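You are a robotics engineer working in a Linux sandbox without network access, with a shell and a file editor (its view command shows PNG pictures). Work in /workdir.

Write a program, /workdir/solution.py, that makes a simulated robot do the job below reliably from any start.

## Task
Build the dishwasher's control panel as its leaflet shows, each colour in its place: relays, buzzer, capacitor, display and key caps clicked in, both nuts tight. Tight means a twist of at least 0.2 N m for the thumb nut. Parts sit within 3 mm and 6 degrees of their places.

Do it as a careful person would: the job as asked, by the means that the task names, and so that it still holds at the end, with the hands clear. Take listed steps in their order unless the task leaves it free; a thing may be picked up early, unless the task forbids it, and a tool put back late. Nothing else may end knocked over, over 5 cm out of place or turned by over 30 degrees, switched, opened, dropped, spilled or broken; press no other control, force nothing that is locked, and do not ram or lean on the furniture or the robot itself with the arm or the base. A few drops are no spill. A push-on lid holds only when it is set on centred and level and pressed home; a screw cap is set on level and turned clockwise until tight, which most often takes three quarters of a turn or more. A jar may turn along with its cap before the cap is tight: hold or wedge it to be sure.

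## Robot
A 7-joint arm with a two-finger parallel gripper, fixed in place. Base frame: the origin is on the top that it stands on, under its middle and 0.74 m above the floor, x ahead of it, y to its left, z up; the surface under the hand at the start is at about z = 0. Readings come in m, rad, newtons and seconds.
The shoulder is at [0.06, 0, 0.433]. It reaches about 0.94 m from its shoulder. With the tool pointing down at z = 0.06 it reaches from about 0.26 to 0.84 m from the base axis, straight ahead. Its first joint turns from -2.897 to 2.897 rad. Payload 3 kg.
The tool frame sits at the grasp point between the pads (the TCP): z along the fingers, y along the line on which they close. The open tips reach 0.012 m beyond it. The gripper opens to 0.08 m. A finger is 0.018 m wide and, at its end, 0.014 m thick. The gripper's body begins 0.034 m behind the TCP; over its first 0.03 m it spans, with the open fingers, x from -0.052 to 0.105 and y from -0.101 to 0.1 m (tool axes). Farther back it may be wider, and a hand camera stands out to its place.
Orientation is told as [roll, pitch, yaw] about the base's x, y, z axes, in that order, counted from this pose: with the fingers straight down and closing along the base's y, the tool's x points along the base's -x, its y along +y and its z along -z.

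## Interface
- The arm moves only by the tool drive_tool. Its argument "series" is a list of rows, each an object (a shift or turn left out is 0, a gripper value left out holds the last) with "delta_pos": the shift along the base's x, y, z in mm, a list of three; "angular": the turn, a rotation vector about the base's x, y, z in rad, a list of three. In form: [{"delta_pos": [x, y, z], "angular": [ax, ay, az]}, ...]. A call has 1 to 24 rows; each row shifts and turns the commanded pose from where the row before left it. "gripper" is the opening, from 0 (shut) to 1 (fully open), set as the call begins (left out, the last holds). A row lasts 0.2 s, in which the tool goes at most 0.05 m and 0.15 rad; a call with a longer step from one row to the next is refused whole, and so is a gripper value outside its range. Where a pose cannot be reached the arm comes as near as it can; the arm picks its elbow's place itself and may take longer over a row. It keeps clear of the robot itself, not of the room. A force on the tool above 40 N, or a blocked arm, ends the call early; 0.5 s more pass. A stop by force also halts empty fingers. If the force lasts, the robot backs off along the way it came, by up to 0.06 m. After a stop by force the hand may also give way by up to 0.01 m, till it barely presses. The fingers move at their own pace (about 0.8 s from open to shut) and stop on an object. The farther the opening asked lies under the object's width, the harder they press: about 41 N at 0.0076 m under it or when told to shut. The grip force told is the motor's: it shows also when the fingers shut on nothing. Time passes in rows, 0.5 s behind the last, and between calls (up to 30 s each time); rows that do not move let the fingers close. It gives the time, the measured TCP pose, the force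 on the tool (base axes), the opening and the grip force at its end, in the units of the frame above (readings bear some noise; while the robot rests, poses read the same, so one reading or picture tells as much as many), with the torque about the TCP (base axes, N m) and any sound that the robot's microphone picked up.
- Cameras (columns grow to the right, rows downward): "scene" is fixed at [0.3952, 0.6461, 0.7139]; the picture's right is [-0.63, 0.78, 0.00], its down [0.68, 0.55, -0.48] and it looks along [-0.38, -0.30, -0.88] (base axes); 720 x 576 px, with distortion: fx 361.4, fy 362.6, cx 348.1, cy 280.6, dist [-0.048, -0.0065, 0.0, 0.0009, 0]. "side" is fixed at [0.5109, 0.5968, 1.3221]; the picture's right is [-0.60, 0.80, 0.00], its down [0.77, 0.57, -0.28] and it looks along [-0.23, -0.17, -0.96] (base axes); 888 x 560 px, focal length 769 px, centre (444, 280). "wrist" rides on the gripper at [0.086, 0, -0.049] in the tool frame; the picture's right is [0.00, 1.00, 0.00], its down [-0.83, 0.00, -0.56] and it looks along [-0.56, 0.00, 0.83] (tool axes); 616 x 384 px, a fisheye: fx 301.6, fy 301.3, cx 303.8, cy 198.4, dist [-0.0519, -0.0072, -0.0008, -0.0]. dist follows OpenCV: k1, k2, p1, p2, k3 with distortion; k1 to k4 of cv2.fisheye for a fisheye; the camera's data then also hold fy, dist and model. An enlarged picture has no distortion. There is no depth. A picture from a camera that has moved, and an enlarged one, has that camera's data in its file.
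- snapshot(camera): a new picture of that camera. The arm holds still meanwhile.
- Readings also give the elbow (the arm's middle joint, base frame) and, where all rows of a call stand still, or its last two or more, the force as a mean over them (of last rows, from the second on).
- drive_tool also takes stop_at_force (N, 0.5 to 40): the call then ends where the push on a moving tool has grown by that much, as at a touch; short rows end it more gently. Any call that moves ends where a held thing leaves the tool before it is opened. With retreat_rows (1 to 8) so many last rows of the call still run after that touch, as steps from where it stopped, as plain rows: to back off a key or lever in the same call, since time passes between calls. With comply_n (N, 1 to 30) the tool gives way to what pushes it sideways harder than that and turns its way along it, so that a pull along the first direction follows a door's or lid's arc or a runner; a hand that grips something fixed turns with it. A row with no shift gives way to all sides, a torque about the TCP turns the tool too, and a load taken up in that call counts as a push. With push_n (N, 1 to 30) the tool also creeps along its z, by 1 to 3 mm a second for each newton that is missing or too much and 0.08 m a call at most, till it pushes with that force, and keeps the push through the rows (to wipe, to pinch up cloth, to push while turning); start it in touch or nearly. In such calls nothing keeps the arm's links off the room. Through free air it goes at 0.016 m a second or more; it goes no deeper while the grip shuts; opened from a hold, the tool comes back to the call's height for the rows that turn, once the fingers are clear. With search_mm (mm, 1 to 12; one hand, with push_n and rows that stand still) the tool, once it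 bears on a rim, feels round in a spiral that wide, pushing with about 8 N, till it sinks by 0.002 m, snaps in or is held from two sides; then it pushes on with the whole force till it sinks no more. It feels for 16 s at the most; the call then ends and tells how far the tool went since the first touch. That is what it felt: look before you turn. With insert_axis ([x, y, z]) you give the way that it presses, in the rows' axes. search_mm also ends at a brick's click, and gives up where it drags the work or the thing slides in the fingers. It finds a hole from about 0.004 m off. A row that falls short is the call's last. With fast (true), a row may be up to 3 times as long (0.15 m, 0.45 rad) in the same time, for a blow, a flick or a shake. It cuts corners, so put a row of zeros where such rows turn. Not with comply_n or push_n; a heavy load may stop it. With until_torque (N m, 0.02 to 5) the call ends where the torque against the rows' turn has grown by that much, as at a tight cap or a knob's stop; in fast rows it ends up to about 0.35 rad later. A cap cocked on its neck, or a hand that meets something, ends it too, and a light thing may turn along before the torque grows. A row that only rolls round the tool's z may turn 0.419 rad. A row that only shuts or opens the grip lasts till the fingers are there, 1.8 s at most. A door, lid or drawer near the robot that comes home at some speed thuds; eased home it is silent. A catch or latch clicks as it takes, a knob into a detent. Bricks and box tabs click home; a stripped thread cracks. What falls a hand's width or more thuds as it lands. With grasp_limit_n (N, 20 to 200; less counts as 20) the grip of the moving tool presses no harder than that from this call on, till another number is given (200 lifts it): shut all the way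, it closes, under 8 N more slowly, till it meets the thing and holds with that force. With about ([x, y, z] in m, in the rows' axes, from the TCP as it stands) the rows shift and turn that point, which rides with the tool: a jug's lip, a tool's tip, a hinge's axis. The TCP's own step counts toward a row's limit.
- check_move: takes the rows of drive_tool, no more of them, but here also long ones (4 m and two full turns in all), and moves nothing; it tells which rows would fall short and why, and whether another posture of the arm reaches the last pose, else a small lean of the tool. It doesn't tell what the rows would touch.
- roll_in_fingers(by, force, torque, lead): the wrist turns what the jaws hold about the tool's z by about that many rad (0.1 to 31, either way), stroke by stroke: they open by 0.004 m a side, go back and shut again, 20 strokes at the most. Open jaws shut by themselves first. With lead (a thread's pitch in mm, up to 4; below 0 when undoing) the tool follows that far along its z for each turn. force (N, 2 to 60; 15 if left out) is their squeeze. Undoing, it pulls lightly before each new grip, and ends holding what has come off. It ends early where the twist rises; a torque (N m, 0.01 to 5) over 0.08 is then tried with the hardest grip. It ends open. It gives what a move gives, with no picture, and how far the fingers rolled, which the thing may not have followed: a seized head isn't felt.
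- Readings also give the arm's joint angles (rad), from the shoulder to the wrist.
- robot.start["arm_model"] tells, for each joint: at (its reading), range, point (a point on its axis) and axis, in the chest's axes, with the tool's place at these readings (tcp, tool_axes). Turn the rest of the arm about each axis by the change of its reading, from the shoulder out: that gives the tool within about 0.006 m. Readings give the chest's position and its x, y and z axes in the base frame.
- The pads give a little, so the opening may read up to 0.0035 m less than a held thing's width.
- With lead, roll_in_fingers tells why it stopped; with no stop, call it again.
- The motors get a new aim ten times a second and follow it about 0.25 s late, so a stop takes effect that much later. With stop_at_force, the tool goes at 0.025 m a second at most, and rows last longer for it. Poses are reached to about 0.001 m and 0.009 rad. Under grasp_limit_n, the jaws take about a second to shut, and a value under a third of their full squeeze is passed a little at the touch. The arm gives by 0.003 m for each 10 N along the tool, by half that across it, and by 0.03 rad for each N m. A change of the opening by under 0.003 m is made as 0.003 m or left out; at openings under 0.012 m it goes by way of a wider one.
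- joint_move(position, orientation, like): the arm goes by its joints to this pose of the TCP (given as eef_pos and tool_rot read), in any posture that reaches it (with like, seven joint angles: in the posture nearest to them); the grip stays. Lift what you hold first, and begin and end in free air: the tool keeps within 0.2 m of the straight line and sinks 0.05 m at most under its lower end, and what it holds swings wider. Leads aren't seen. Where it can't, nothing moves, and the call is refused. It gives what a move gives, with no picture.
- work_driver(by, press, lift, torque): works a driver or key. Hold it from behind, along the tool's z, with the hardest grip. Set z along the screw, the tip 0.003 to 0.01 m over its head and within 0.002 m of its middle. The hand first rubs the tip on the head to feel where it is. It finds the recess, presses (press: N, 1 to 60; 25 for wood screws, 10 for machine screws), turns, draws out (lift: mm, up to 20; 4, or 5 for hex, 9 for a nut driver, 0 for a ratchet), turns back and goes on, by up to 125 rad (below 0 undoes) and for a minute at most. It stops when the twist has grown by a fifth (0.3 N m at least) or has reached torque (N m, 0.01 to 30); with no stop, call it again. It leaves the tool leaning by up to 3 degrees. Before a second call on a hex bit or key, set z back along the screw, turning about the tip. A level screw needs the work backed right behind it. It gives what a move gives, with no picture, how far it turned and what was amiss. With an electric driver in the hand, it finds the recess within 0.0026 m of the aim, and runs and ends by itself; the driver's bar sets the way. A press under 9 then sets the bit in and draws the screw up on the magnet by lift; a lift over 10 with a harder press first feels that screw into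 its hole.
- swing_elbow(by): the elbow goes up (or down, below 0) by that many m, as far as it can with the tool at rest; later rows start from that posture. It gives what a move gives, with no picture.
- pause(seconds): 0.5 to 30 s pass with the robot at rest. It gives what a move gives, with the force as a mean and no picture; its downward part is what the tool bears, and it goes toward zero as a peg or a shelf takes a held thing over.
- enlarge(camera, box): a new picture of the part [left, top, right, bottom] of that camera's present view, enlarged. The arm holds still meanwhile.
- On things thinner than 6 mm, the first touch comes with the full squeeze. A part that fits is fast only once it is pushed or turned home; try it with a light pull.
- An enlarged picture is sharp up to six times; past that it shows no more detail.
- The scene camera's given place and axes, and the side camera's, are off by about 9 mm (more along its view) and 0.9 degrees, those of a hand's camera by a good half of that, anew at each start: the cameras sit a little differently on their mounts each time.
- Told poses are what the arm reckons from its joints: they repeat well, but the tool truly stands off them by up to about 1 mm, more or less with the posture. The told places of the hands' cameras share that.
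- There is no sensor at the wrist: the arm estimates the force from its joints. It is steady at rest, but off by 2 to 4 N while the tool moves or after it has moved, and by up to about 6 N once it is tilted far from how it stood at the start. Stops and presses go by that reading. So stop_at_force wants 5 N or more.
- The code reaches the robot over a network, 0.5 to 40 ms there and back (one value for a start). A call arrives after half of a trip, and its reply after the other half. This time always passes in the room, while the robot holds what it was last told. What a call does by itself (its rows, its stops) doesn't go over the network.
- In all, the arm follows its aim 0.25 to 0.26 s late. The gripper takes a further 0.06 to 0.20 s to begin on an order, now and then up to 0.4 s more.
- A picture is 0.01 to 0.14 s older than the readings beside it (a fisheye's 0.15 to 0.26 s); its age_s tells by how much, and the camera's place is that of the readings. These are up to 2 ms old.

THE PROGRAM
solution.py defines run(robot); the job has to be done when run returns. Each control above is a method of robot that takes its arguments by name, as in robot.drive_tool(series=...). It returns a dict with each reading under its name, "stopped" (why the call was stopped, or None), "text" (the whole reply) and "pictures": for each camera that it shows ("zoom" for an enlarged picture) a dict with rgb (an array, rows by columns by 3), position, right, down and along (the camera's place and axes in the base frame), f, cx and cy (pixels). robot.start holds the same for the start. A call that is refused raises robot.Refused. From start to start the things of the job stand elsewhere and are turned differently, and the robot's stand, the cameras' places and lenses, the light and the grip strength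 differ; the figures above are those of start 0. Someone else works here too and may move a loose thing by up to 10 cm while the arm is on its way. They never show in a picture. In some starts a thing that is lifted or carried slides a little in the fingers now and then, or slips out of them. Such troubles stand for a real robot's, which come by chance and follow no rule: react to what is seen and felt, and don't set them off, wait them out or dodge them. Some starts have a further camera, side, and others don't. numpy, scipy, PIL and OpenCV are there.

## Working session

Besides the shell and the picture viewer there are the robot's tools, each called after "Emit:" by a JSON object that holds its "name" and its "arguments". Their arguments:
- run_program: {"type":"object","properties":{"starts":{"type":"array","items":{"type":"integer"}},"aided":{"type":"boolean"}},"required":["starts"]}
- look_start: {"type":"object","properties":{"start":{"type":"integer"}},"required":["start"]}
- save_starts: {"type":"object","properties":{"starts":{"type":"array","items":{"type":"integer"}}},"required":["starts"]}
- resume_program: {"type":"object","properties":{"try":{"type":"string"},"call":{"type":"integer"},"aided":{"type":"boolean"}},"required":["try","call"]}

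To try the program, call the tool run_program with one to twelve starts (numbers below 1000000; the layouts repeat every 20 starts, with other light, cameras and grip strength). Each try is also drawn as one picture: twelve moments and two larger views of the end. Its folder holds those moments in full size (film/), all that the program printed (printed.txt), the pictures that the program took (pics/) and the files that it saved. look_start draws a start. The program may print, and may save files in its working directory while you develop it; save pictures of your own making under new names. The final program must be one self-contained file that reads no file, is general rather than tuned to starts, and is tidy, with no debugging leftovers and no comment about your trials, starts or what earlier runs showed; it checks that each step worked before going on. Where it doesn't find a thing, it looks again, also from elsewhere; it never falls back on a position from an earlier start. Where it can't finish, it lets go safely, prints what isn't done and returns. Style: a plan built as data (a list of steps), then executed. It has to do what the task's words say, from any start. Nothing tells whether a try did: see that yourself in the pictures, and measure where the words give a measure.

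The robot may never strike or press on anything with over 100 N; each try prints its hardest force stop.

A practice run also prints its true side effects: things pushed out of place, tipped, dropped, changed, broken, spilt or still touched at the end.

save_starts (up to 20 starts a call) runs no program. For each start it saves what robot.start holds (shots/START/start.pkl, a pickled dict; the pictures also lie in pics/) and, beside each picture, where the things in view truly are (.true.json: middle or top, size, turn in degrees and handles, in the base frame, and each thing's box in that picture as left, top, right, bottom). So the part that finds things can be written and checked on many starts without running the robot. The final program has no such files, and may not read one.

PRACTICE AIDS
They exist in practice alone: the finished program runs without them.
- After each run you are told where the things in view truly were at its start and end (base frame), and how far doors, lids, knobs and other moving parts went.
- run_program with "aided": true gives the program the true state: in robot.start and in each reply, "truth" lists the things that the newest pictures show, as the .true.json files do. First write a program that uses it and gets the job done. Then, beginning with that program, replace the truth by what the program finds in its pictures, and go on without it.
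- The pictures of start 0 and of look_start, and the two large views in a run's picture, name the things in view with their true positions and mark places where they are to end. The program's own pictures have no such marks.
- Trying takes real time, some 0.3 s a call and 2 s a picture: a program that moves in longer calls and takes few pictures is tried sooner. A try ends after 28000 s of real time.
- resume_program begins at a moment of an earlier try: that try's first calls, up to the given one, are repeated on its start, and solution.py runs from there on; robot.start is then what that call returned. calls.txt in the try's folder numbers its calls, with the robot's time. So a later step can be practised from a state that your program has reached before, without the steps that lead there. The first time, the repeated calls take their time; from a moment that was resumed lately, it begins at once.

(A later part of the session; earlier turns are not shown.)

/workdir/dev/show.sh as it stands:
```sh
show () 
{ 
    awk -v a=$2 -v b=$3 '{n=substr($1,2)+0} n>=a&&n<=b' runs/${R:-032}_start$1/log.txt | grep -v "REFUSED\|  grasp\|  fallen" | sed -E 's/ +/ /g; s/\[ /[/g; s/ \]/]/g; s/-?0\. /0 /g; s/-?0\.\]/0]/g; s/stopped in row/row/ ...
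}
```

Emit:
{"name": "run_program", "arguments": {"starts": [102,107,108,104,123,128,133,138,131,134,137,121], "aided": true}}

```text
start 102: the program ran to its end; ended at 2579 s after 1946 calls; force stops 0; side effects: none; picture: runs/038_start102/film.png
truly, at the start (base frame, m): circuit board middle [0.282, 0.623, 0.012], turned -101.0 degrees; panel fascia middle [0.218, -0.089, 0.021], turned -84.0 degrees; black relay middle [0.081, 0.359, 0.011], turned -66.0 degrees; blue relay middle [0.206, 0.454, 0.011], turned -39.0 degrees; orange relay middle [0.401, 0.697, 0.011], turned -67.0 degrees; display module middle [0.434, 0.226, 0.012], turned -68.0 degrees; round buzzer middle [0.461, 0.647, 0.008], turned -163.0 degrees; brown capacitor middle [0.458, 0.51, 0.007], turned 53.0 degrees; red key cap middle [0.347, 0.004, 0.008], turned -167.0 degrees; white key cap middle [0.346, -0.084, 0.008], turned -129.0 degrees; yellow key cap middle [0.369, 0.447, 0.008], turned 97.0 degrees; purple key cap middle [0.369, 0.199, 0.008], turned -137.0 degrees; green key cap middle [0.366, 0.148, 0.008], turned -98.0 degrees; thumb nut middle [0.423, -0.027, 0.008], turned -109.0 degrees; thumb nut middle [0.42, 0.04, 0.008], turned 168.0 degrees; panel leaflet middle [0.572, 0.25, 0.133], turned -90.0 degrees
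truly, at the end (base frame, m): circuit board middle [0.243, 0.25, 0.03], turned -90.0 degrees; panel fascia middle [0.244, 0.251, 0.045], turned -90.0 degrees; black relay middle [0.264, 0.344, 0.031], turned 90.0 degrees; blue relay middle [0.264, 0.314, 0.031], turned -90.0 degrees; orange relay middle [0.264, 0.284, 0.031], turned -90.0 degrees; display module middle [0.22, 0.322, 0.033], turned -90.0 degrees; round buzzer middle [0.264, 0.204, 0.029], turned -149.0 degrees; brown capacitor middle [0.265, 0.167, 0.031], turned -93.0 degrees; red key cap middle [0.22, 0.272, 0.047], turned 90.0 degrees; white key cap middle [0.22, 0.242, 0.047], turned 90.0 degrees; yellow key cap middle [0.22, 0.212, 0.047], turned -90.0 degrees; purple key cap middle [0.221, 0.182, 0.047], turned 91.0 degrees; green key cap middle [0.221, 0.152, 0.047], turned 88.0 degrees; thumb nut middle [0.261, 0.132, 0.057], turned 150.0 degrees; thumb nut middle [0.239, 0.368, 0.058], turned 75.0 degrees; panel leaflet middle [0.572, 0.25, 0.133], turned -90.0 degrees
Setback: the black relay slipped out of the fingers.
Setback: the red key cap does not click in this way round.
Setback: the white key cap does not click in this way round.
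Setback: the yellow key cap does not go into its place.
Setback: the yellow key cap does not go into its place.
Setback: the yellow key cap does not click in this way round.
Setback: the purple key cap slipped out of the fingers.
Setback: the purple key cap slipped out of the fingers.
Setback: the arm finds no way.
Setback: the green key cap does not click in this way round.
The control panel is built.

start 107: the program ran to its end; ended at 2452 s after 1757 calls; force stops 0; side effects: none; picture: runs/038_start107/film.png
truly, at the start (base frame, m): circuit board middle [0.221, 0.162, 0.012], turned 108.0 degrees; panel fascia middle [0.133, -0.518, 0.021], turned -103.0 degrees; black relay middle [0.398, -0.122, 0.011], turned 25.0 degrees; blue relay middle [0.363, -0.238, 0.011], turned 146.0 degrees; orange relay middle [0.526, 0.1, 0.011], turned -92.0 degrees; display module middle [0.394, 0.096, 0.012], turned -65.0 degrees; round buzzer middle [0.355, -0.18, 0.008], turned -150.0 degrees; red key cap middle [0.376, -0.393, 0.008], turned 17.0 degrees; white key cap middle [0.451, -0.605, 0.008], turned 172.0 degrees; yellow key cap middle [0.255, -0.388, 0.008], turned 123.0 degrees; purple key cap middle [0.306, -0.611, 0.008], turned 103.0 degrees; green key cap middle [0.348, -0.345, 0.008], turned -117.0 degrees; thumb nut middle [0.336, -0.468, 0.008], turned -2.0 degrees; thumb nut middle [0.49, -0.521, 0.008], turned 117.0 degrees; panel leaflet middle [0.548, -0.199, 0.133], turned -90.0 degrees
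truly, at the end (base frame, m): circuit board middle [0.243, -0.2, 0.03], turned -90.0 degrees; panel fascia middle [0.243, -0.2, 0.044], turned -90.0 degrees; black relay middle [0.264, -0.106, 0.031], turned -90.0 degrees; blue relay middle [0.264, -0.136, 0.031], turned 90.0 degrees; display module middle [0.22, -0.128, 0.033], turned -90.0 degrees; round buzzer middle [0.264, -0.246, 0.029], turned 139.0 degrees; red key cap middle [0.22, -0.178, 0.047], turned 92.0 degrees; white key cap middle [0.22, -0.208, 0.047], turned 90.0 degrees; yellow key cap middle [0.22, -0.238, 0.047], turned -92.0 degrees; purple key cap middle [0.22, -0.268, 0.047], turned 93.0 degrees; green key cap middle [0.22, -0.298, 0.047], turned -90.0 degrees; thumb nut middle [0.239, -0.082, 0.058], turned 104.0 degrees; thumb nut middle [0.261, -0.318, 0.057], turned 14.0 degrees; panel leaflet middle [0.555, -0.2, 0.133], turned -91.0 degrees
Setback: the capacitor slipped out of the fingers.
Setback: the capacitor slipped out of the fingers.
Setback: the left nut slipped out of the fingers.
Setback: the red key cap does not click in this way round.
Setback: the yellow key cap does not click in this way round.
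Setback: the purple key cap does not click in this way round.
Setback: the green key cap does not click in this way round.
Setback: the green key cap slipped out of the fingers.
Setback: the green key cap does not click in this way round.
The control panel is built.

start 108: the program ran to its end; ended at 2419 s after 1675 calls; force stops 1, the hardest at 40 N; side effects: none; picture: runs/038_start108/film.png
truly, at the start (base frame, m): circuit board middle [0.274, 0.129, 0.012], turned -11.0 degrees; panel fascia middle [-0.137, -0.333, 0.021], turned -146.0 degrees; black relay middle [0.385, -0.173, 0.011], turned 128.0 degrees; blue relay middle [0.438, -0.042, 0.011], turned -81.0 degrees; orange relay middle [0.485, 0.046, 0.011], turned -171.0 degrees; display module middle [0.259, -0.241, 0.012], turned 37.0 degrees; round buzzer middle [0.329, -0.184, 0.008], turned 178.0 degrees; brown capacitor middle [0.407, -0.078, 0.007], turned -168.0 degrees; red key cap middle [-0.051, -0.515, 0.008], turned 168.0 degrees; white key cap middle [0.179, -0.308, 0.008], turned -160.0 degrees; yellow key cap middle [0.034, -0.383, 0.008], turned -133.0 degrees; purple key cap middle [0.24, -0.355, 0.008], turned -152.0 degrees; green key cap middle [0.115, -0.508, 0.008], turned -108.0 degrees; thumb nut middle [0.19, -0.573, 0.008], turned 1.0 degrees; thumb nut middle [0.129, -0.346, 0.008], turned 60.0 degrees; panel leaflet middle [0.404, -0.404, 0.133], turned -135.0 degrees
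truly, at the end (base frame, m): circuit board middle [0.172, -0.173, 0.03], turned -135.0 degrees; panel fascia middle [0.172, -0.173, 0.045], turned -135.0 degrees; black relay middle [0.253, -0.121, 0.031], turned -135.0 degrees; blue relay middle [0.232, -0.142, 0.031], turned 45.0 degrees; orange relay middle [0.211, -0.163, 0.031], turned -135.0 degrees; display module middle [0.206, -0.105, 0.033], turned -135.0 degrees; red key cap middle [0.171, -0.141, 0.047], turned 45.0 degrees; white key cap middle [0.15, -0.162, 0.047], turned 43.0 degrees; yellow key cap middle [0.129, -0.183, 0.047], turned 48.0 degrees; purple key cap middle [0.107, -0.204, 0.047], turned 42.0 degrees; green key cap middle [0.086, -0.226, 0.047], turned 46.0 degrees; thumb nut middle [0.101, -0.268, 0.057], turned -142.0 degrees; thumb nut middle [0.252, -0.086, 0.058], turned -168.0 degrees; panel leaflet middle [0.404, -0.404, 0.133], turned -135.0 degrees
Setback: the fascia does not go into its place.
Setback: the left nut slipped out of the fingers.
Setback: the red key cap slipped out of the fingers.
Setback: the red key cap does not click in this way round.
Setback: the white key cap slipped out of the fingers.
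Setback: the yellow key cap does not click in this way round.
Setback: the green key cap slipped out of the fingers.
Setback: the green key cap does not click in this way round.
The control panel is built.

start 104: the program ran to its end; ended at 2084 s after 1471 calls; force stops 0; side effects: none; picture: runs/038_start104/film.png
truly, at the start (base frame, m): circuit board middle [0.078, 0.613, 0.012], turned -28.0 degrees; panel fascia middle [0.194, 0.029, 0.021], turned -97.0 degrees; black relay middle [0.441, 0.351, 0.011], turned 100.0 degrees; blue relay middle [0.503, 0.608, 0.011], turned 99.0 degrees; orange relay middle [0.388, 0.363, 0.011], turned 106.0 degrees; display module middle [0.359, 0.68, 0.012], turned 110.0 degrees; round buzzer middle [0.358, 0.474, 0.008], turned -43.0 degrees; brown capacitor middle [0.337, 0.342, 0.007], turned 74.0 degrees; red key cap middle [0.42, 0.218, 0.008], turned 62.0 degrees; white key cap middle [0.392, 0.168, 0.008], turned 14.0 degrees; yellow key cap middle [0.367, 0.528, 0.008], turned -177.0 degrees; purple key cap middle [0.392, 0.064, 0.008], turned -177.0 degrees; green key cap middle [0.367, 0.285, 0.008], turned -63.0 degrees; thumb nut middle [0.322, 0.1, 0.008], turned 82.0 degrees; thumb nut middle [0.366, -0.009, 0.008], turned 52.0 degrees; panel leaflet middle [0.572, 0.35, 0.133], turned -90.0 degrees
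truly, at the end (base frame, m): circuit board middle [0.243, 0.351, 0.03], turned -90.0 degrees; panel fascia middle [0.244, 0.351, 0.045], turned -90.0 degrees; black relay middle [0.264, 0.445, 0.031], turned -90.0 degrees; blue relay middle [0.264, 0.415, 0.031], turned 90.0 degrees; orange relay middle [0.264, 0.385, 0.031], turned 90.0 degrees; display module middle [0.22, 0.423, 0.033], turned -90.0 degrees; round buzzer middle [0.264, 0.305, 0.029], turned -178.0 degrees; brown capacitor middle [0.264, 0.268, 0.031], turned -174.0 degrees; red key cap middle [0.22, 0.373, 0.047], turned 93.0 degrees; white key cap middle [0.22, 0.343, 0.047], turned 90.0 degrees; yellow key cap middle [0.22, 0.313, 0.047], turned 90.0 degrees; purple key cap middle [0.22, 0.283, 0.047], turned -88.0 degrees; green key cap middle [0.22, 0.253, 0.047], turned -91.0 degrees; thumb nut middle [0.239, 0.468, 0.058], turned -12.0 degrees; thumb nut middle [0.261, 0.232, 0.057], turned -58.0 degrees; panel leaflet middle [0.579, 0.359, 0.133], turned -89.0 degrees
Setback: the red key cap does not click in this way round.
Setback: the white key cap does not click in this way round.
Setback: the green key cap does not click in this way round.
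The control panel is built.

start 123: the program ran to its end; ended at 4186 s after 2500 calls; force stops 1, the hardest at 40 N; side effects: none; picture: runs/038_start123/film.png
truly, at the start (base frame, m): circuit board middle [0.276, 0.069, 0.012], turned 156.0 degrees; panel fascia middle [-0.125, -0.333, 0.021], turned -158.0 degrees; black relay middle [0.538, -0.115, 0.011], turned -130.0 degrees; blue relay middle [0.474, 0.068, 0.011], turned -71.0 degrees; orange relay middle [0.531, -0.045, 0.011], turned -5.0 degrees; display module middle [0.301, -0.243, 0.012], turned -91.0 degrees; round buzzer middle [0.554, 0.016, 0.008], turned -166.0 degrees; brown capacitor middle [0.417, -0.021, 0.007], turned -125.0 degrees; red key cap middle [0.321, -0.172, 0.008], turned 44.0 degrees; white key cap middle [0.16, -0.38, 0.008], turned 76.0 degrees; yellow key cap middle [0.091, -0.454, 0.008], turned 144.0 degrees; purple key cap middle [0.091, -0.365, 0.008], turned 179.0 degrees; green key cap middle [0.053, -0.544, 0.008], turned -15.0 degrees; thumb nut middle [0.247, -0.281, 0.008], turned -71.0 degrees; thumb nut middle [-0.047, -0.476, 0.008], turned -99.0 degrees; panel leaflet middle [0.404, -0.404, 0.133], turned -135.0 degrees
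truly, at the end (base frame, m): 
Setback: the blue relay slipped out of the fingers.
Setback: the blue relay does not click in this way round.
Setback: the red key cap slipped out of the fingers.
Setback: the white key cap slipped out of the fingers.
Setback: the white key cap was not found.
Setback: the white key cap was not found.
Setback: the white key cap was not found.
Setback: the white key cap was not found.
Setback: the white key cap was not found.
Setback: the white key cap was not found.
Setback: the white key cap was not found.
Setback: the white key cap was not found.
Setback: the white key cap was not found.
Setback: the white key cap was not found.
Setback: the white key cap was not found.
Setback: the white key cap was not found.
Setback: the white key cap was not found.
Setback: the white key cap was not found.
Setback: the white key cap was not found.
Setback: the white key cap was not found.
Setback: the white key cap was not found.
Setback: the white key cap was not found.
Setback: the white key cap was not found.
Setback: the white key cap was not found.
Setback: the white key cap was not found.
Setback: the white key cap was not found.
Setback: the white key cap was not found.
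Not mounted: white key cap, yellow key cap, purple key cap, green key cap

start 128: the program ran to its end; ended at 2273 s after 1621 calls; force stops 1, the hardest at 40 N; side effects: none; picture: runs/038_start128/film.png
truly, at the start (base frame, m): circuit board middle [0.274, 0.129, 0.012], turned -11.0 degrees; panel fascia middle [-0.137, -0.333, 0.021], turned -146.0 degrees; black relay middle [0.385, -0.173, 0.011], turned 128.0 degrees; blue relay middle [0.438, -0.042, 0.011], turned -81.0 degrees; orange relay middle [0.485, 0.046, 0.011], turned -171.0 degrees; display module middle [0.259, -0.241, 0.012], turned 37.0 degrees; round buzzer middle [0.329, -0.184, 0.008], turned 178.0 degrees; brown capacitor middle [0.407, -0.078, 0.007], turned -168.0 degrees; red key cap middle [-0.051, -0.515, 0.008], turned 168.0 degrees; white key cap middle [0.179, -0.308, 0.008], turned -160.0 degrees; yellow key cap middle [0.034, -0.383, 0.008], turned -133.0 degrees; purple key cap middle [0.24, -0.355, 0.008], turned -152.0 degrees; green key cap middle [0.115, -0.508, 0.008], turned -108.0 degrees; thumb nut middle [0.19, -0.573, 0.008], turned 1.0 degrees; thumb nut middle [0.129, -0.346, 0.008], turned 60.0 degrees; panel leaflet middle [0.404, -0.404, 0.133], turned -135.0 degrees
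truly, at the end (base frame, m): circuit board middle [0.172, -0.171, 0.03], turned -135.0 degrees; panel fascia middle [0.172, -0.171, 0.045], turned -135.0 degrees; display module middle [0.206, -0.104, 0.033], turned -135.0 degrees; red key cap middle [0.171, -0.14, 0.047], turned -136.0 degrees; white key cap middle [0.15, -0.161, 0.047], turned -135.0 degrees; yellow key cap middle [0.128, -0.182, 0.047], turned 47.0 degrees; purple key cap middle [0.107, -0.203, 0.047], turned -136.0 degrees; green key cap middle [0.086, -0.224, 0.047], turned 45.0 degrees; thumb nut middle [0.101, -0.268, 0.057], turned -143.0 degrees; thumb nut middle [0.252, -0.086, 0.058], turned 170.0 degrees; panel leaflet middle [0.404, -0.405, 0.133], turned -135.0 degrees
Setback: the capacitor slipped out of the fingers.
Setback: the left nut slipped out of the fingers.
Setback: the red key cap does not click in this way round.
Setback: the red key cap slipped out of the fingers.
Setback: the red key cap does not click in this way round.
Setback: the white key cap does not click in this way round.
Setback: the purple key cap does not go into its place.
Setback: the purple key cap slipped out of the fingers.
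Setback: the green key cap slipped out of the fingers.
The control panel is built.

start 133: the program ran to its end; ended at 2082 s after 1426 calls; force stops 3, the hardest at 52 N; side effects: none; picture: runs/038_start133/film.png
truly, at the start (base frame, m): circuit board middle [0.407, 0.114, 0.012], turned -136.0 degrees; panel fascia middle [-0.12, -0.308, 0.021], turned -145.0 degrees; black relay middle [0.599, -0.132, 0.011], turned 46.0 degrees; blue relay middle [0.274, -0.028, 0.011], turned -150.0 degrees; orange relay middle [0.271, -0.309, 0.011], turned -127.0 degrees; display module middle [0.46, -0.135, 0.012], turned 64.0 degrees; round buzzer middle [0.372, -0.099, 0.008], turned 133.0 degrees; brown capacitor middle [0.562, -0.081, 0.007], turned -8.0 degrees; red key cap middle [-0.046, -0.586, 0.008], turned -51.0 degrees; white key cap middle [0.124, -0.364, 0.008], turned 134.0 degrees; yellow key cap middle [0.192, -0.366, 0.008], turned -114.0 degrees; purple key cap middle [0.358, -0.241, 0.008], turned 166.0 degrees; green key cap middle [0.143, -0.481, 0.008], turned 126.0 degrees; thumb nut middle [0.262, -0.221, 0.008], turned -132.0 degrees; thumb nut middle [0.17, -0.544, 0.008], turned 142.0 degrees; panel leaflet middle [0.404, -0.404, 0.133], turned -135.0 degrees
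truly, at the end (base frame, m): circuit board middle [0.171, -0.171, 0.03], turned -135.0 degrees; panel fascia middle [0.171, -0.172, 0.045], turned -135.0 degrees; black relay middle [0.253, -0.12, 0.031], turned 45.0 degrees; orange relay middle [0.21, -0.162, 0.031], turned 45.0 degrees; display module middle [0.206, -0.104, 0.033], turned -135.0 degrees; red key cap middle [0.171, -0.14, 0.047], turned -135.0 degrees; white key cap middle [0.149, -0.161, 0.047], turned -135.0 degrees; yellow key cap middle [0.128, -0.182, 0.047], turned 45.0 degrees; purple key cap middle [0.107, -0.203, 0.047], turned -133.0 degrees; green key cap middle [0.086, -0.224, 0.047], turned 45.0 degrees; thumb nut middle [0.252, -0.086, 0.058], turned 94.0 degrees; thumb nut middle [0.101, -0.268, 0.057], turned -6.0 degrees; panel leaflet middle [0.405, -0.406, 0.133], turned -135.0 degrees
Setback: the red key cap does not click in this way round.
Setback: the white key cap does not click in this way round.
Setback: the green key cap does not click in this way round.
The control panel is built.

start 138: the program ran to its end; ended at 2057 s after 1446 calls; force stops 1, the hardest at 54 N; side effects: none; picture: runs/038_start138/film.png
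truly, at the start (base frame, m): circuit board middle [0.247, 0.072, 0.012], turned -29.0 degrees; panel fascia middle [-0.098, -0.3, 0.021], turned -118.0 degrees; black relay middle [0.301, -0.261, 0.011], turned -177.0 degrees; blue relay middle [0.501, -0.036, 0.011], turned -123.0 degrees; orange relay middle [0.272, -0.216, 0.011], turned 49.0 degrees; display module middle [0.51, 0.027, 0.012], turned -52.0 degrees; round buzzer middle [0.438, 0.132, 0.008], turned -150.0 degrees; brown capacitor middle [0.45, -0.142, 0.007], turned -124.0 degrees; red key cap middle [0.039, -0.533, 0.008], turned 92.0 degrees; white key cap middle [0.034, -0.411, 0.008], turned -163.0 degrees; yellow key cap middle [0.15, -0.334, 0.008], turned -139.0 degrees; purple key cap middle [0.189, -0.388, 0.008], turned 90.0 degrees; green key cap middle [0.004, -0.456, 0.008], turned -50.0 degrees; thumb nut middle [0.195, -0.577, 0.008], turned 38.0 degrees; thumb nut middle [0.21, -0.311, 0.008], turned -145.0 degrees; panel leaflet middle [0.404, -0.404, 0.133], turned -135.0 degrees
truly, at the end (base frame, m): circuit board middle [0.171, -0.172, 0.03], turned -135.0 degrees; panel fascia middle [0.171, -0.172, 0.045], turned -135.0 degrees; black relay middle [0.253, -0.12, 0.031], turned 45.0 degrees; blue relay middle [0.231, -0.141, 0.031], turned 45.0 degrees; orange relay middle [0.21, -0.163, 0.031], turned -135.0 degrees; display module middle [0.206, -0.105, 0.033], turned -135.0 degrees; red key cap middle [0.171, -0.14, 0.047], turned -135.0 degrees; white key cap middle [0.149, -0.162, 0.047], turned 45.0 degrees; yellow key cap middle [0.128, -0.183, 0.047], turned 45.0 degrees; purple key cap middle [0.107, -0.204, 0.047], turned 43.0 degrees; green key cap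 middle [0.086, -0.225, 0.047], turned -135.0 degrees; thumb nut middle [0.101, -0.268, 0.057], turned -102.0 degrees; thumb nut middle [0.252, -0.086, 0.058], turned 98.0 degrees; panel leaflet middle [0.404, -0.404, 0.133], turned -135.0 degrees
Setback: the red key cap does not click in this way round.
Setback: the yellow key cap does not click in this way round.
Setback: the purple key cap does not click in this way round.
The control panel is built.

start 131: the program ran to its end; ended at 1847 s after 1258 calls; force stops 1, the hardest at 40 N; side effects: none; picture: runs/038_start131/film.png
truly, at the start (base frame, m): circuit board middle [0.272, 0.118, 0.012], turned 32.0 degrees; panel fascia middle [-0.152, -0.301, 0.021], turned -118.0 degrees; black relay middle [0.442, -0.019, 0.011], turned -97.0 degrees; blue relay middle [0.439, -0.169, 0.011], turned 112.0 degrees; orange relay middle [0.548, -0.097, 0.011], turned 74.0 degrees; display module middle [0.227, -0.367, 0.012], turned -172.0 degrees; round buzzer middle [0.342, -0.226, 0.008], turned 43.0 degrees; brown capacitor middle [0.364, -0.1, 0.007], turned 93.0 degrees; red key cap middle [0.277, -0.231, 0.008], turned -76.0 degrees; white key cap middle [0.16, -0.54, 0.008], turned -93.0 degrees; yellow key cap middle [0.042, -0.558, 0.008], turned 101.0 degrees; purple key cap middle [0.209, -0.633, 0.008], turned 40.0 degrees; green key cap middle [0.289, -0.29, 0.008], turned -85.0 degrees; thumb nut middle [0.161, -0.322, 0.008], turned -117.0 degrees; thumb nut middle [0.137, -0.417, 0.008], turned 128.0 degrees; panel leaflet middle [0.404, -0.397, 0.133], turned -134.0 degrees
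truly, at the end (base frame, m): circuit board middle [0.172, -0.172, 0.03], turned -135.0 degrees; panel fascia middle [0.171, -0.172, 0.045], turned -135.0 degrees; black relay middle [0.253, -0.12, 0.031], turned -135.0 degrees; blue relay middle [0.232, -0.141, 0.031], turned 45.0 degrees; orange relay middle [0.211, -0.162, 0.031], turned 45.0 degrees; display module middle [0.206, -0.104, 0.033], turned -135.0 degrees; red key cap middle [0.171, -0.14, 0.047], turned -135.0 degrees; white key cap middle [0.15, -0.161, 0.047], turned -134.0 degrees; yellow key cap middle [0.129, -0.182, 0.047], turned -136.0 degrees; purple key cap middle [0.107, -0.203, 0.047], turned 44.0 degrees; green key cap middle [0.086, -0.225, 0.047], turned -135.0 degrees; thumb nut middle [0.252, -0.086, 0.058], turned 140.0 degrees; thumb nut middle [0.101, -0.268, 0.057], turned -13.0 degrees; panel leaflet middle [0.404, -0.397, 0.133], turned -134.0 degrees
Setback: the red key cap does not click in this way round.
Setback: the hand met something on its way to the white key cap.
Setback: the yellow key cap does not click in this way round.
The control panel is built.

start 134: the program ran to its end; ended at 2107 s after 1466 calls; force stops 3, the hardest at 43 N; side effects: none; picture: runs/038_start134/film.png
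truly, at the start (base frame, m): circuit board middle [0.301, 0.17, 0.012], turned -129.0 degrees; panel fascia middle [-0.047, -0.287, 0.021], turned -118.0 degrees; black relay middle [0.454, -0.043, 0.011], turned 97.0 degrees; blue relay middle [0.541, 0.23, 0.011], turned -102.0 degrees; orange relay middle [0.566, -0.046, 0.011], turned -139.0 degrees; display module middle [0.5, -0.023, 0.012], turned -51.0 degrees; round buzzer middle [0.423, -0.088, 0.008], turned -56.0 degrees; brown capacitor middle [0.457, -0.164, 0.007], turned 176.0 degrees; red key cap middle [0.12, -0.524, 0.008], turned -43.0 degrees; white key cap middle [0.155, -0.453, 0.008], turned -57.0 degrees; yellow key cap middle [0.255, -0.217, 0.008], turned 140.0 degrees; purple key cap middle [0.344, -0.205, 0.008], turned -142.0 degrees; green key cap middle [0.193, -0.291, 0.008], turned 107.0 degrees; thumb nut middle [0.213, -0.391, 0.008], turned -95.0 degrees; thumb nut middle [0.139, -0.268, 0.008], turned -141.0 degrees; panel leaflet middle [0.475, -0.334, 0.133], turned -135.0 degrees
truly, at the end (base frame, m): circuit board middle [0.242, -0.101, 0.03], turned -135.0 degrees; panel fascia middle [0.242, -0.101, 0.044], turned -135.0 degrees; blue relay middle [0.302, -0.07, 0.031], turned 45.0 degrees; orange relay middle [0.281, -0.091, 0.031], turned -135.0 degrees; display module middle [0.277, -0.033, 0.033], turned -135.0 degrees; red key cap middle [0.241, -0.069, 0.047], turned 45.0 degrees; white key cap middle [0.22, -0.09, 0.047], turned 44.0 degrees; yellow key cap middle [0.199, -0.111, 0.047], turned 46.0 degrees; purple key cap middle [0.178, -0.132, 0.047], turned -135.0 degrees; green key cap middle [0.157, -0.154, 0.047], turned -134.0 degrees; thumb nut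 middle [0.172, -0.197, 0.057], turned 112.0 degrees; thumb nut middle [0.323, -0.015, 0.058], turned 83.0 degrees; panel leaflet middle [0.475, -0.334, 0.133], turned -135.0 degrees
Setback: the red key cap slipped out of the fingers.
Setback: the purple key cap does not click in this way round.
Setback: the green key cap slipped out of the fingers.
Setback: the green key cap does not click in this way round.
The control panel is built.

start 137: the program ran to its end; ended at 2123 s after 1498 calls; force stops 1, the hardest at 40 N; side effects: none; picture: runs/038_start137/film.png
truly, at the start (base frame, m): circuit board middle [0.277, 0.013, 0.012], turned 136.0 degrees; panel fascia middle [-0.202, -0.374, 0.021], turned -159.0 degrees; black relay middle [0.433, -0.195, 0.011], turned -127.0 degrees; blue relay middle [0.298, -0.299, 0.011], turned 28.0 degrees; orange relay middle [0.488, -0.082, 0.011], turned -8.0 degrees; display module middle [0.315, -0.21, 0.012], turned -9.0 degrees; round buzzer middle [0.251, -0.255, 0.008], turned 46.0 degrees; red key cap middle [0.116, -0.431, 0.008], turned 35.0 degrees; white key cap middle [0.0, -0.706, 0.008], turned -155.0 degrees; yellow key cap middle [-0.012, -0.183, 0.008], turned 17.0 degrees; purple key cap middle [0.184, -0.436, 0.008], turned 153.0 degrees; green key cap middle [0.228, -0.305, 0.008], turned 169.0 degrees; thumb nut middle [0.198, -0.35, 0.008], turned -175.0 degrees; thumb nut middle [0.047, -0.534, 0.008], turned -102.0 degrees; panel leaflet middle [0.333, -0.475, 0.133], turned -135.0 degrees
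truly, at the end (base frame, m): circuit board middle [0.101, -0.242, 0.03], turned -135.0 degrees; panel fascia middle [0.101, -0.241, 0.045], turned -135.0 degrees; black relay middle [0.182, -0.19, 0.031], turned 45.0 degrees; blue relay middle [0.161, -0.211, 0.031], turned 45.0 degrees; orange relay middle [0.14, -0.233, 0.031], turned -135.0 degrees; display module middle [0.135, -0.175, 0.033], turned -135.0 degrees; red key cap middle [0.1, -0.21, 0.047], turned 45.0 degrees; white key cap middle [0.079, -0.231, 0.047], turned 45.0 degrees; yellow key cap middle [0.058, -0.252, 0.047], turned 45.0 degrees; purple key cap middle [0.036, -0.274, 0.047], turned -135.0 degrees; green key cap middle [0.015, -0.295, 0.047], turned -135.0 degrees; thumb nut middle [0.182, -0.156, 0.058], turned 56.0 degrees; thumb nut middle [0.03, -0.339, 0.057], turned 111.0 degrees; panel leaflet middle [0.334, -0.475, 0.133], turned -135.0 degrees
Setback: the yellow key cap does not click in this way round.
Setback: the yellow key cap slipped out of the fingers.
Setback: the purple key cap does not click in this way round.
Setback: the green key cap slipped out of the fingers.
Setback: the green key cap does not click in this way round.
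The control panel is built.

start 121: the program ran to its end; ended at 3873 s after 2314 calls; force stops 1, the hardest at 42 N; side effects: none; picture: runs/038_start121/film.png
truly, at the start (base frame, m): circuit board middle [0.362, 0.1, 0.012], turned -124.0 degrees; panel fascia middle [-0.1, -0.325, 0.021], turned -150.0 degrees; black relay middle [0.296, -0.231, 0.011], turned -56.0 degrees; blue relay middle [0.52, -0.204, 0.011], turned 98.0 degrees; orange relay middle [0.384, -0.161, 0.011], turned -108.0 degrees; display module middle [0.241, -0.334, 0.012], turned -35.0 degrees; round buzzer middle [0.487, 0.069, 0.008], turned 44.0 degrees; brown capacitor middle [0.516, -0.015, 0.007], turned 138.0 degrees; red key cap middle [0.084, -0.359, 0.008], turned 152.0 degrees; white key cap middle [0.173, -0.378, 0.008], turned -124.0 degrees; yellow key cap middle [0.421, -0.092, 0.008], turned -76.0 degrees; purple key cap middle [0.099, -0.419, 0.008], turned -53.0 degrees; green key cap middle [0.122, -0.519, 0.008], turned -24.0 degrees; thumb nut middle [0.006, -0.473, 0.008], turned 15.0 degrees; thumb nut middle [-0.03, -0.52, 0.008], turned -20.0 degrees; panel leaflet middle [0.37, -0.416, 0.133], turned -135.0 degrees
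truly, at the end (base frame, m): circuit board middle [0.172, -0.173, 0.03], turned -135.0 degrees; panel fascia middle [0.171, -0.172, 0.045], turned -135.0 degrees; black relay middle [0.253, -0.121, 0.031], turned 45.0 degrees; orange relay middle [0.21, -0.163, 0.031], turned -135.0 degrees; display module middle [0.206, -0.105, 0.033], turned -135.0 degrees; red key cap middle [0.001, -0.711, 0.008], turned 77.0 degrees; white key cap middle [0.173, -0.378, 0.008], turned -124.0 degrees; yellow key cap middle [0.421, -0.092, 0.008], turned -76.0 degrees; purple key cap middle [0.099, -0.419, 0.008], turned -53.0 degrees; green key cap middle [0.122, -0.519, 0.008], turned -24.0 degrees; thumb nut middle [0.252, -0.086, 0.058], turned -118.0 degrees; thumb nut middle [0.101, -0.268, 0.057], turned -163.0 degrees; panel leaflet middle [0.37, -0.419, 0.133], turned -135.0 degrees
Setback: the buzzer slipped out of the fingers.
Setback: the hand met something on its way to the buzzer.
Setback: the arm finds no way.
Setback: the red key cap does not click in this way round.
Setback: the red key cap slipped out of the fingers.
Setback: the red key cap was not found.
Setback: the red key cap was not found.
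Setback: the red key cap was not found.
Setback: the red key cap was not found.
Setback: the red key cap was not found.
Setback: the red key cap was not found.
Setback: the red key cap was not found.
Setback: the red key cap was not found.
Setback: the red key cap was not found.
Setback: the red key cap was not found.
Setback: the red key cap was not found.
Setback: the red key cap was not found.
Setback: the red key cap was not found.
Setback: the red key cap was not found.
Setback: the red key cap was not found.
Setback: the red key cap was not found.
Setback: the red key cap was not found.
Setback: the red key cap was not found.
Setback: the red key cap was not found.
Setback: the red key cap was not found.
Setback: the red key cap was not found.
Not mounted: red key cap, white key cap, yellow key cap, purple key cap, green key cap
```

```bash
cd /workdir; export OMP_NUM_THREADS=1 OPENBLAS_NUM_THREADS=1; . dev/show.sh; grep -n "slipped" runs/038_start123/log.txt runs/038_start121/log.txt | cut -c1-160; python3 dev/t39.py runs/038_start* | cut -c1-190
```

```text
runs/038_start123/log.txt:38:c101  TROUBLE Setback: the blue relay slipped out of the fingers. 155s
runs/038_start123/log.txt:200:c781  TROUBLE Setback: the red key cap slipped out of the fingers. 991s
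runs/038_start123/log.txt:226:c896  TROUBLE Setback: the white key cap slipped out of the fingers. 1093s
runs/038_start121/log.txt:62:c189  TROUBLE Setback: the buzzer slipped out of the fingers. 247s
runs/038_start121/log.txt:227:c872  TROUBLE Setback: the red key cap slipped out of the fingers. 1110s
038_start102 black relay    calls after grip 2 3.3s joint 1.2s [ 81. 359.  55.] [100. 371.  55.] found [103. 347.  10.] 24
038_start102 purple key cap calls after grip 11 13.0s joint 1.2s [362. -28. 119.] [372. -47. 126.] found [ 263. -220.    8.] 205
038_start102 purple key cap calls after grip 12 12.2s joint 1.1s [466. -92. 180.] [466. -64. 174.] found [ 132. -223.    8.] 370
038_start107 capacitor      calls after grip 30 28.0s joint 1.1s [477.  66. 226.] [475.  80. 229.] found [489.  84.   7.] 14
038_start107 capacitor      calls after grip 7 8.6s joint 2.2s [527. 111. 169.] [513. 127. 152.] found [508. 152.   7.] 26
038_start107 left nut       calls after grip 16 16.7s joint 1.3s [ 405. -167.  161.] [ 385. -145.  167.] found [ 348. -100.    8.] 59
038_start107 green key cap  calls after grip 10 15.5s joint 1.4s [ 176. -366.  164.] [ 187. -379.  177.] found [ 199. -392.    8.] 17
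038_start108 left nut       calls after grip 10 11.3s joint 1.3s [ 286. -228.  139.] [ 301. -206.  150.] found [ 291. -273.    8.] 68
038_start108 red key cap    calls after grip 15 14.8s joint 1.4s [ 223. -320.  110.] [ 229. -291.  113.] found [ 154. -397.   14.] 129
038_start108 white key cap  calls after grip 7 8.1s joint 1.2s [  37. -419.  111.] [  71. -419.  119.] found [ 154. -162.   45.] 270
038_start108 green key cap  calls after grip 6 7.8s joint 1.2s [  81. -496.   98.] [  81. -480.  104.] found [ 205. -621.    8.] 188
038_start121 buzzer         calls after grip 15 16.6s joint 1.3s [ 359. -221.  115.] [ 339. -232.  119.] found [ 381. -253.    8.] 46
038_start121 red key cap    calls after grip 7 11.0s joint 1.4s [ -58. -441.  129.] [ -69. -432.  137.] found [ 171. -139.   47.] 379
038_start123 blue relay     calls after grip 2 3.4s joint 1.3s [474.  65.  55.] [467.  34.  64.] found [502. -30.  14.] 72
038_start123 red key cap    calls after grip 10 10.7s joint 0.6s [ 386. -108.  120.] [ 386. -108.  120.] found [ 269. -276.   10.] 204
038_start123 white key cap  calls after grip 22 20.0s joint 1.1s [ 102. -544.  203.] [ 120. -529.  195.] found [ 150. -161.   48.] 369
038_start128 capacitor      calls after grip 12 12.5s joint 1.3s [ 273. -307.  109.] [ 244. -318.  115.] found [ 236. -378.    7.] 60
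038_start128 left nut       calls after grip 14 17.3s joint 1.2s [ 311. -162.  165.] [ 316. -146.  172.] found [ 320. -150.    7.] 6
038_start128 red key cap    calls after grip 6 6.5s joint 1.1s [538. -91. 102.] [ 558. -101.  119.] found [ 528. -155.    8.] 62
038_start128 purple key cap calls after grip 43 60.0s joint 1.2s [ -11. -435.  122.] [ -13. -421.  100.] found [ -44. -417.    8.] 32
038_start128 green key cap  calls after grip 3 5.2s joint 1.5s [ 120. -509.   66.] [ 122. -503.   73.] found [  68. -469.   10.] 63
038_start134 red key cap    calls after grip 4 5.2s joint 1.1s [  73. -387.   69.] [ 106. -379.   75.] found [  50. -431.    8.] 76
038_start134 green key cap  calls after grip 3 4.1s joint 1.2s [ 156. -374.   80.] [ 179. -364.   93.] found [ 161. -154.   48.] 211
038_start137 yellow key cap calls after grip 7 11.5s joint 1.3s [  73. -339.  159.] [  62. -383.  151.] found [  29. -337.   70.] 56
038_start137 green key cap  calls after grip 11 13.1s joint 1.4s [ 431. -174.  111.] [ 455. -160.  121.] found [ 587. -221.   10.] 146
```

```bash
cd /workdir; . dev/show.sh; R=038 show 123 845 1010 170; echo ------; R=038 show 121 850 1010 170
```

```text
c860 #48 in hand white key cap 0.9584 [-0.1 0.2 -0.5]mm [0 0 0]deg
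c861 set down white key cap [-0.2 -0.1 -0.4]mm [0 -0.1 0.1]deg 13
c870 #49 sight white key cap 0.7298 [-59.9 -368.8 13.8] [0 0 1.]
c870 #50 refit white key cap 0.7298 [-4.6 0.9 -0.2]mm [0 0 -0.4]deg
c874 grip white key cap 0.0189 0.02 [0.1 -0.1 0.5]mm [-0.1 0 0.1]deg
c896 STOP joint_move the held thing left the tool; the commanded pose is now the measured one [0.5 0.7 -0.6]
c896 HEARD joint_move thud
c896 TROUBLE Setback: the white key cap slipped out of the fingers. 1093s
c911 #51 ledge white key cap 1 [149.5 -161.2 48.]
c951 #52 ledge white key cap 2 [152.8 -169.2 60]
c964 #53 ledge white key cap 3 [149.5 -161.2 48.]
c964 TROUBLE Setback: the white key cap was not found. 1233s
c978 #54 ledge white key cap 4 [149.5 -161.2 48.]
------
c851 #41 in hand red key cap 0.8896 [-0.8 0.9 1.7]mm [0 0 0]deg
c852 set down red key cap row 18: t [-0.1 -0.2 0.7]mm [0 -0.1 0]deg 32
c861 #42 refit red key cap 1.008 [1.5 -0.9 -0.2]mm [0 0 -0.1]deg
c865 grip red key cap 0.0192 0.02 [-0.7 0.1 -0.1]mm [-0.2 -0.1 0]deg
c872 STOP joint_move the held thing left the tool; the commanded pose is now the measured one [0.4 -0.9 -1.6]
c872 HEARD joint_move thud
c872 TROUBLE Setback: the red key cap slipped out of the fingers. 1110s
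c885 #43 ledge red key cap 1 [171.2 -139.3 47.1]
c899 #44 sight white key cap 0.7857 [173.3 -378.7 9.3] [-1. 0 0]
c902 #45 sight white key cap 0.7508 [172.4 -376.9 7.3] [0 1. 0]
c926 #46 ledge red key cap 2 [170.6 -139.5 40.8]
c937 #47 ledge red key cap 3 [171.2 -138.9 47.4]
c937 TROUBLE Setback: the red key cap was not found. 1239s
c950 #48 ledge red key cap 4 [171.2 -139.3 47.1]
c964 #49 sight white key cap 0.7926 [173.2 -378.5 9.1] [1. 0 0]
c967 #50 sight white key cap 0.805 [169.7 -376. 9.] [1. 0 0]
c971 #51 sight white key cap 0.8477 [172.9 -377.8 6.9] [0 -1. 0]
c994 #52 ledge red key cap 5 [171.2 -139.3 47.1]
c1006 #53 ledge red key cap 6 [171.2 -139.3 47.1]
c1006 TROUBLE Setback: the red key cap was not found. 1368s
```

View /workdir/runs/038_start123/film.png

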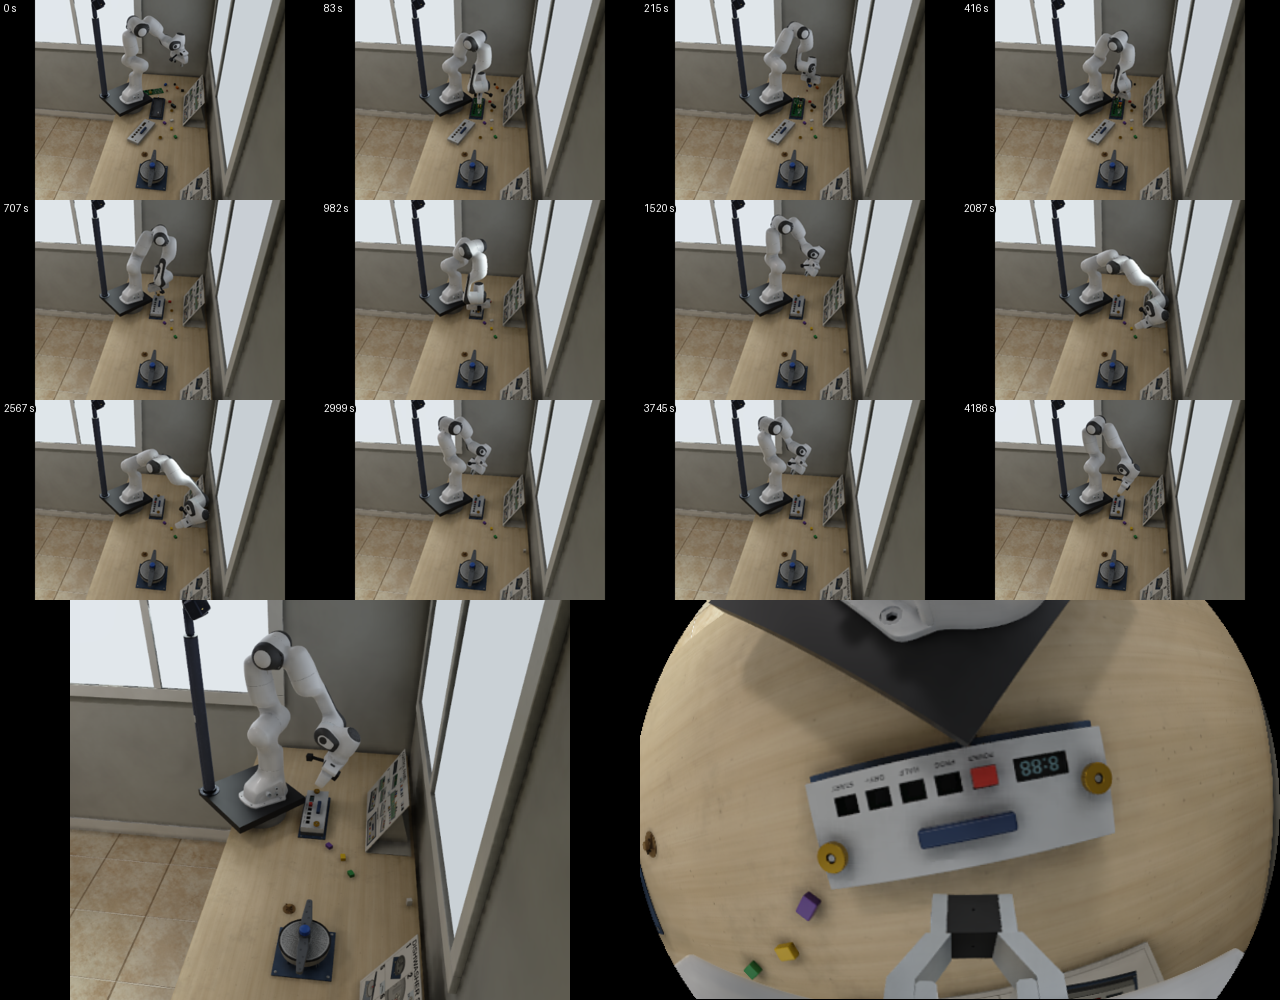

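```bash
cd /workdir; export OMP_NUM_THREADS=1 OPENBLAS_NUM_THREADS=1; python3 dev/t39.py runs/03[1235]_start* | sed -E 's/calls after grip//; s/ +/ /g' | cut -c1-150; for r in 032 033 035 038; do for d in runs/${r}_start*; do echo -n "$(basename $d | cut -c10-):$(grep -c 'TROUBLE.*slipped' $d/log.txt)/$(grep -c ' grip ' $d/log.txt) "; done; echo; done
```

```text
032_start43 white key cap 1 0.9s drive 0.9s [ 151. -162. 70.] [ 151. -162. 73.] found [ 152. -161. 48.] 1
032_start43 white key cap 1 1.6s drive 1.6s [ 152. -160. 71.] [ 153. -161. 95.] found [ 151. -162. 49.] 3
032_start43 white key cap 1 1.0s drive 1.0s [ 151. -163. 70.] [ 150. -161. 83.] found [ 152. -162. 48.] 1
032_start43 white key cap 1 1.0s drive 1.0s [ 151. -161. 70.] [ 151. -161. 73.] found [ 152. -161. 48.] 1
032_start43 white key cap 1 1.3s drive 1.3s [ 152. -160. 71.] [ 152. -160. 90.] found [ 152. -161. 48.] 1
032_start43 white key cap 1 1.1s drive 1.1s [ 151. -164. 70.] [ 151. -162. 85.] found [ 152. -162. 49.] 0
032_start43 white key cap 1 1.0s drive 1.0s [ 151. -162. 71.] [ 152. -162. 83.] found [ 152. -161. 48.] 1
032_start43 white key cap 1 1.2s drive 1.2s [ 151. -161. 71.] [ 151. -162. 86.] found [ 151. -161. 48.] 1
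032_start43 white key cap 1 0.9s drive 0.9s [ 150. -163. 71.] [ 150. -163. 81.] found [ 151. -161. 47.] 2
032_start43 white key cap 1 1.1s drive 1.1s [ 151. -161. 71.] [ 151. -162. 75.] found [ 150. -160. 47.] 1
032_start43 white key cap 1 1.1s drive 1.1s [ 152. -160. 70.] [ 151. -161. 85.] found [ 150. -161. 48.] 1
032_start43 white key cap 1 1.0s drive 1.0s [ 150. -162. 70.] [ 150. -161. 81.] found [ 150. -162. 48.] 1
032_start43 white key cap 1 1.0s drive 1.0s [ 150. -161. 70.] [ 151. -162. 84.] found None None
032_start45 circuit board 2 3.2s joint 1.1s [ 62. 516. 56.] [ 81. 511. 65.] found None None
032_start45 green key cap 5 8.7s joint 1.3s [ 71. 411. 173.] [ 61. 450. 71.] found [220. 151. 44.] 338
032_start45 green key cap 1 1.5s drive 1.5s [221. 153. 70.] [219. 152. 95.] found [220. 152. 47.] 1
032_start45 green key cap 24 68.1s joint 2.4s [186. 334. 120.] [116. 406. 85.] found [134. 292. 10.] 115
032_start54 yellow key cap 2 4.8s joint 2.7s [ 85. -409. 56.] [ 109. -386. 82.] found [ 28. -435. 14.] 95
032_start55 circuit board 1 1.7s drive 1.7s [151. 361. 22.] [151. 362. 49.] found None None
032_start55 circuit board 2 3.7s joint 1.6s [152. 363. 55.] [153. 395. 159.] found None None
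032_start55 capacitor 2 4.2s joint 2.1s [364. 383. 53.] [423. 379. 81.] found [486. 403. 11.] 67
032_start55 fascia 1 1.5s drive 1.5s [ 172. -219. 41.] [ 172. -219. 67.] found None None
032_start55 red key cap 3 6.6s joint 1.7s [ 300. -263. 83.] [ 325. -284. 100.] found [ 330. -441. 8.] 157
033_start42 purple key cap 2 3.2s joint 1.3s [ 63. 451. 69.] [ 71. 523. 117.] found [ 56. 513. 8.] 18
033_start48 fascia 2 3.7s joint 1.8s [-128. -346. 78.] [-117. -358. 181.] found None None
033_start50 orange relay 2 3.4s joint 1.3s [ 69. -156. 56.] [ 84. -256. 90.] found [ 99. -202. 10.] 56
033_start50 orange relay 2 4.3s joint 2.2s [ 52. -377. 54.] [ 182. -377. 98.] found [ 115. -408. 10.] 74
033_start50 left nut 2 3.9s joint 1.8s [ 254. -702. 55.] [ 299. -653. 91.] found [ 287. -672. 7.] 22
033_start50 left nut 2 3.6s joint 1.5s [ 281. -668. 55.] [ 312. -588. 121.] found [ 278. -565. 7.] 41
033_start50 left nut 11 21.3s drive 6.4s [ 235. -179. 81.] [ 231. -176. 75.] found [ 288. -237. 60.] 83
033_start50 red key cap 2 4.0s joint 1.9s [ 220. -276. 105.] [ 248. -271. 181.] found [ 221. -277. 47.] 27
033_start50 white key cap 2 4.1s joint 2.0s [ 342. -485. 53.] [ 275. -503. 62.] found [ 271. -503. 8.] 4
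033_start53 circuit board 1 2.0s drive 2.0s [416. 98. 22.] [416. 99. 57.] found None None
033_start58 capacitor 2 4.3s joint 2.2s [ 594. -121. 53.] [ 597. -116. 53.] found [ 530. -125. 7.] 67
033_start58 fascia 1 2.0s drive 2.0s [ -84. -309. 41.] [ -84. -309. 76.] found None None
033_start58 purple key cap 23 49.7s joint 2.8s [ 109. -239. 200.] [ 79. -316. 156.] found [ 109. -205. 46.] 114
033_start63 capacitor 3 5.9s joint 2.2s [569. 53. 136.] [ 504. -144. 103.] found [ 552. -234. 7.] 102
033_start63 red key cap 3 6.3s joint 2.8s [ 360. -184. 171.] [ 393. -100. 112.] found [ 276. -183. 8.] 143
033_start63 red key cap 3 5.9s joint 1.4s [ 331. -193. 56.] [ 350. -187. 56.] found [ 328. -218. 10.] 38
033_start63 white key cap 1 1.7s drive 1.7s [ -51. -364. 19.] [ -52. -363. 48.] found [ -51. -364. 14.] 1
033_start63 white key cap 2 3.5s joint 1.3s [ -52. -372. 71.] [ -5. -397. 88.] found [ -10. -454. 10.] 57
035_start102 circuit board 2 2.8s joint 0.7s [298. 615. 56.] [299. 615. 56.] found None None
035_start102 capacitor 2 3.4s joint 1.3s [459. 509. 52.] [299. 543. 50.] found [263. 167. 30.] 378
035_start107 capacitor 5 8.9s joint 1.6s [ 398. -204. 169.] [ 303. -278. 166.] found [ 318. -397. 7.] 120
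035_start107 green key cap 4 9.1s joint 1.9s [ 227. -501. 92.] [ 240. -518. 115.] found [ 371. -473. 8.] 138
035_start107 green key cap 4 7.2s joint 1.4s [ 247. -490. 145.] [ 227. -467. 156.] found [ 224. -297. 56.] 170
035_start107 green key cap 4 8.3s joint 2.4s [ 120. -594. 90.] [ 104. -598. 143.] found [ 76. -553. 10.] 52
035_start108 capacitor 3 7.1s joint 2.1s [ 389. -142. 84.] [ 327. -188. 102.] found [ 129. -244. 22.] 206
035_start108 fascia 2 3.9s joint 2.0s [452. -0. 80.] [472. -88. 116.] found None None
035_start108 white key cap 1 1.7s drive 1.7s [440. -41. 19.] [440. -41. 49.] found [442. -45. 14.] 4
035_start108 white key cap 9 13.3s drive 3.3s [442. -39. 53.] [443. -39. 39.] found [444. -31. 8.] 8
035_start108 white key cap 1 1.9s drive 1.9s [439. -26. 18.] [439. -25. 53.] found [443. -26. 8.] 4
43:13/35 45:4/49 47:0/34 51:0/27 52:0/26 54:1/31 55:5/41 56:0/26 
42:1/44 44:0/37 48:1/37 50:7/44 53:1/38 57:0/30 58:3/36 59:0/34 61:0/31 63:5/49 
102:2/7 103:0/33 104:0/34 106:0/32 107:4/44 108:5/47 
102:3/43 104:0/36 107:4/41 108:4/42 121:2/17 123:3/19 128:5/41 131:0/30 133:0/32 134:2/35 137:2/35 138:0/33 
```

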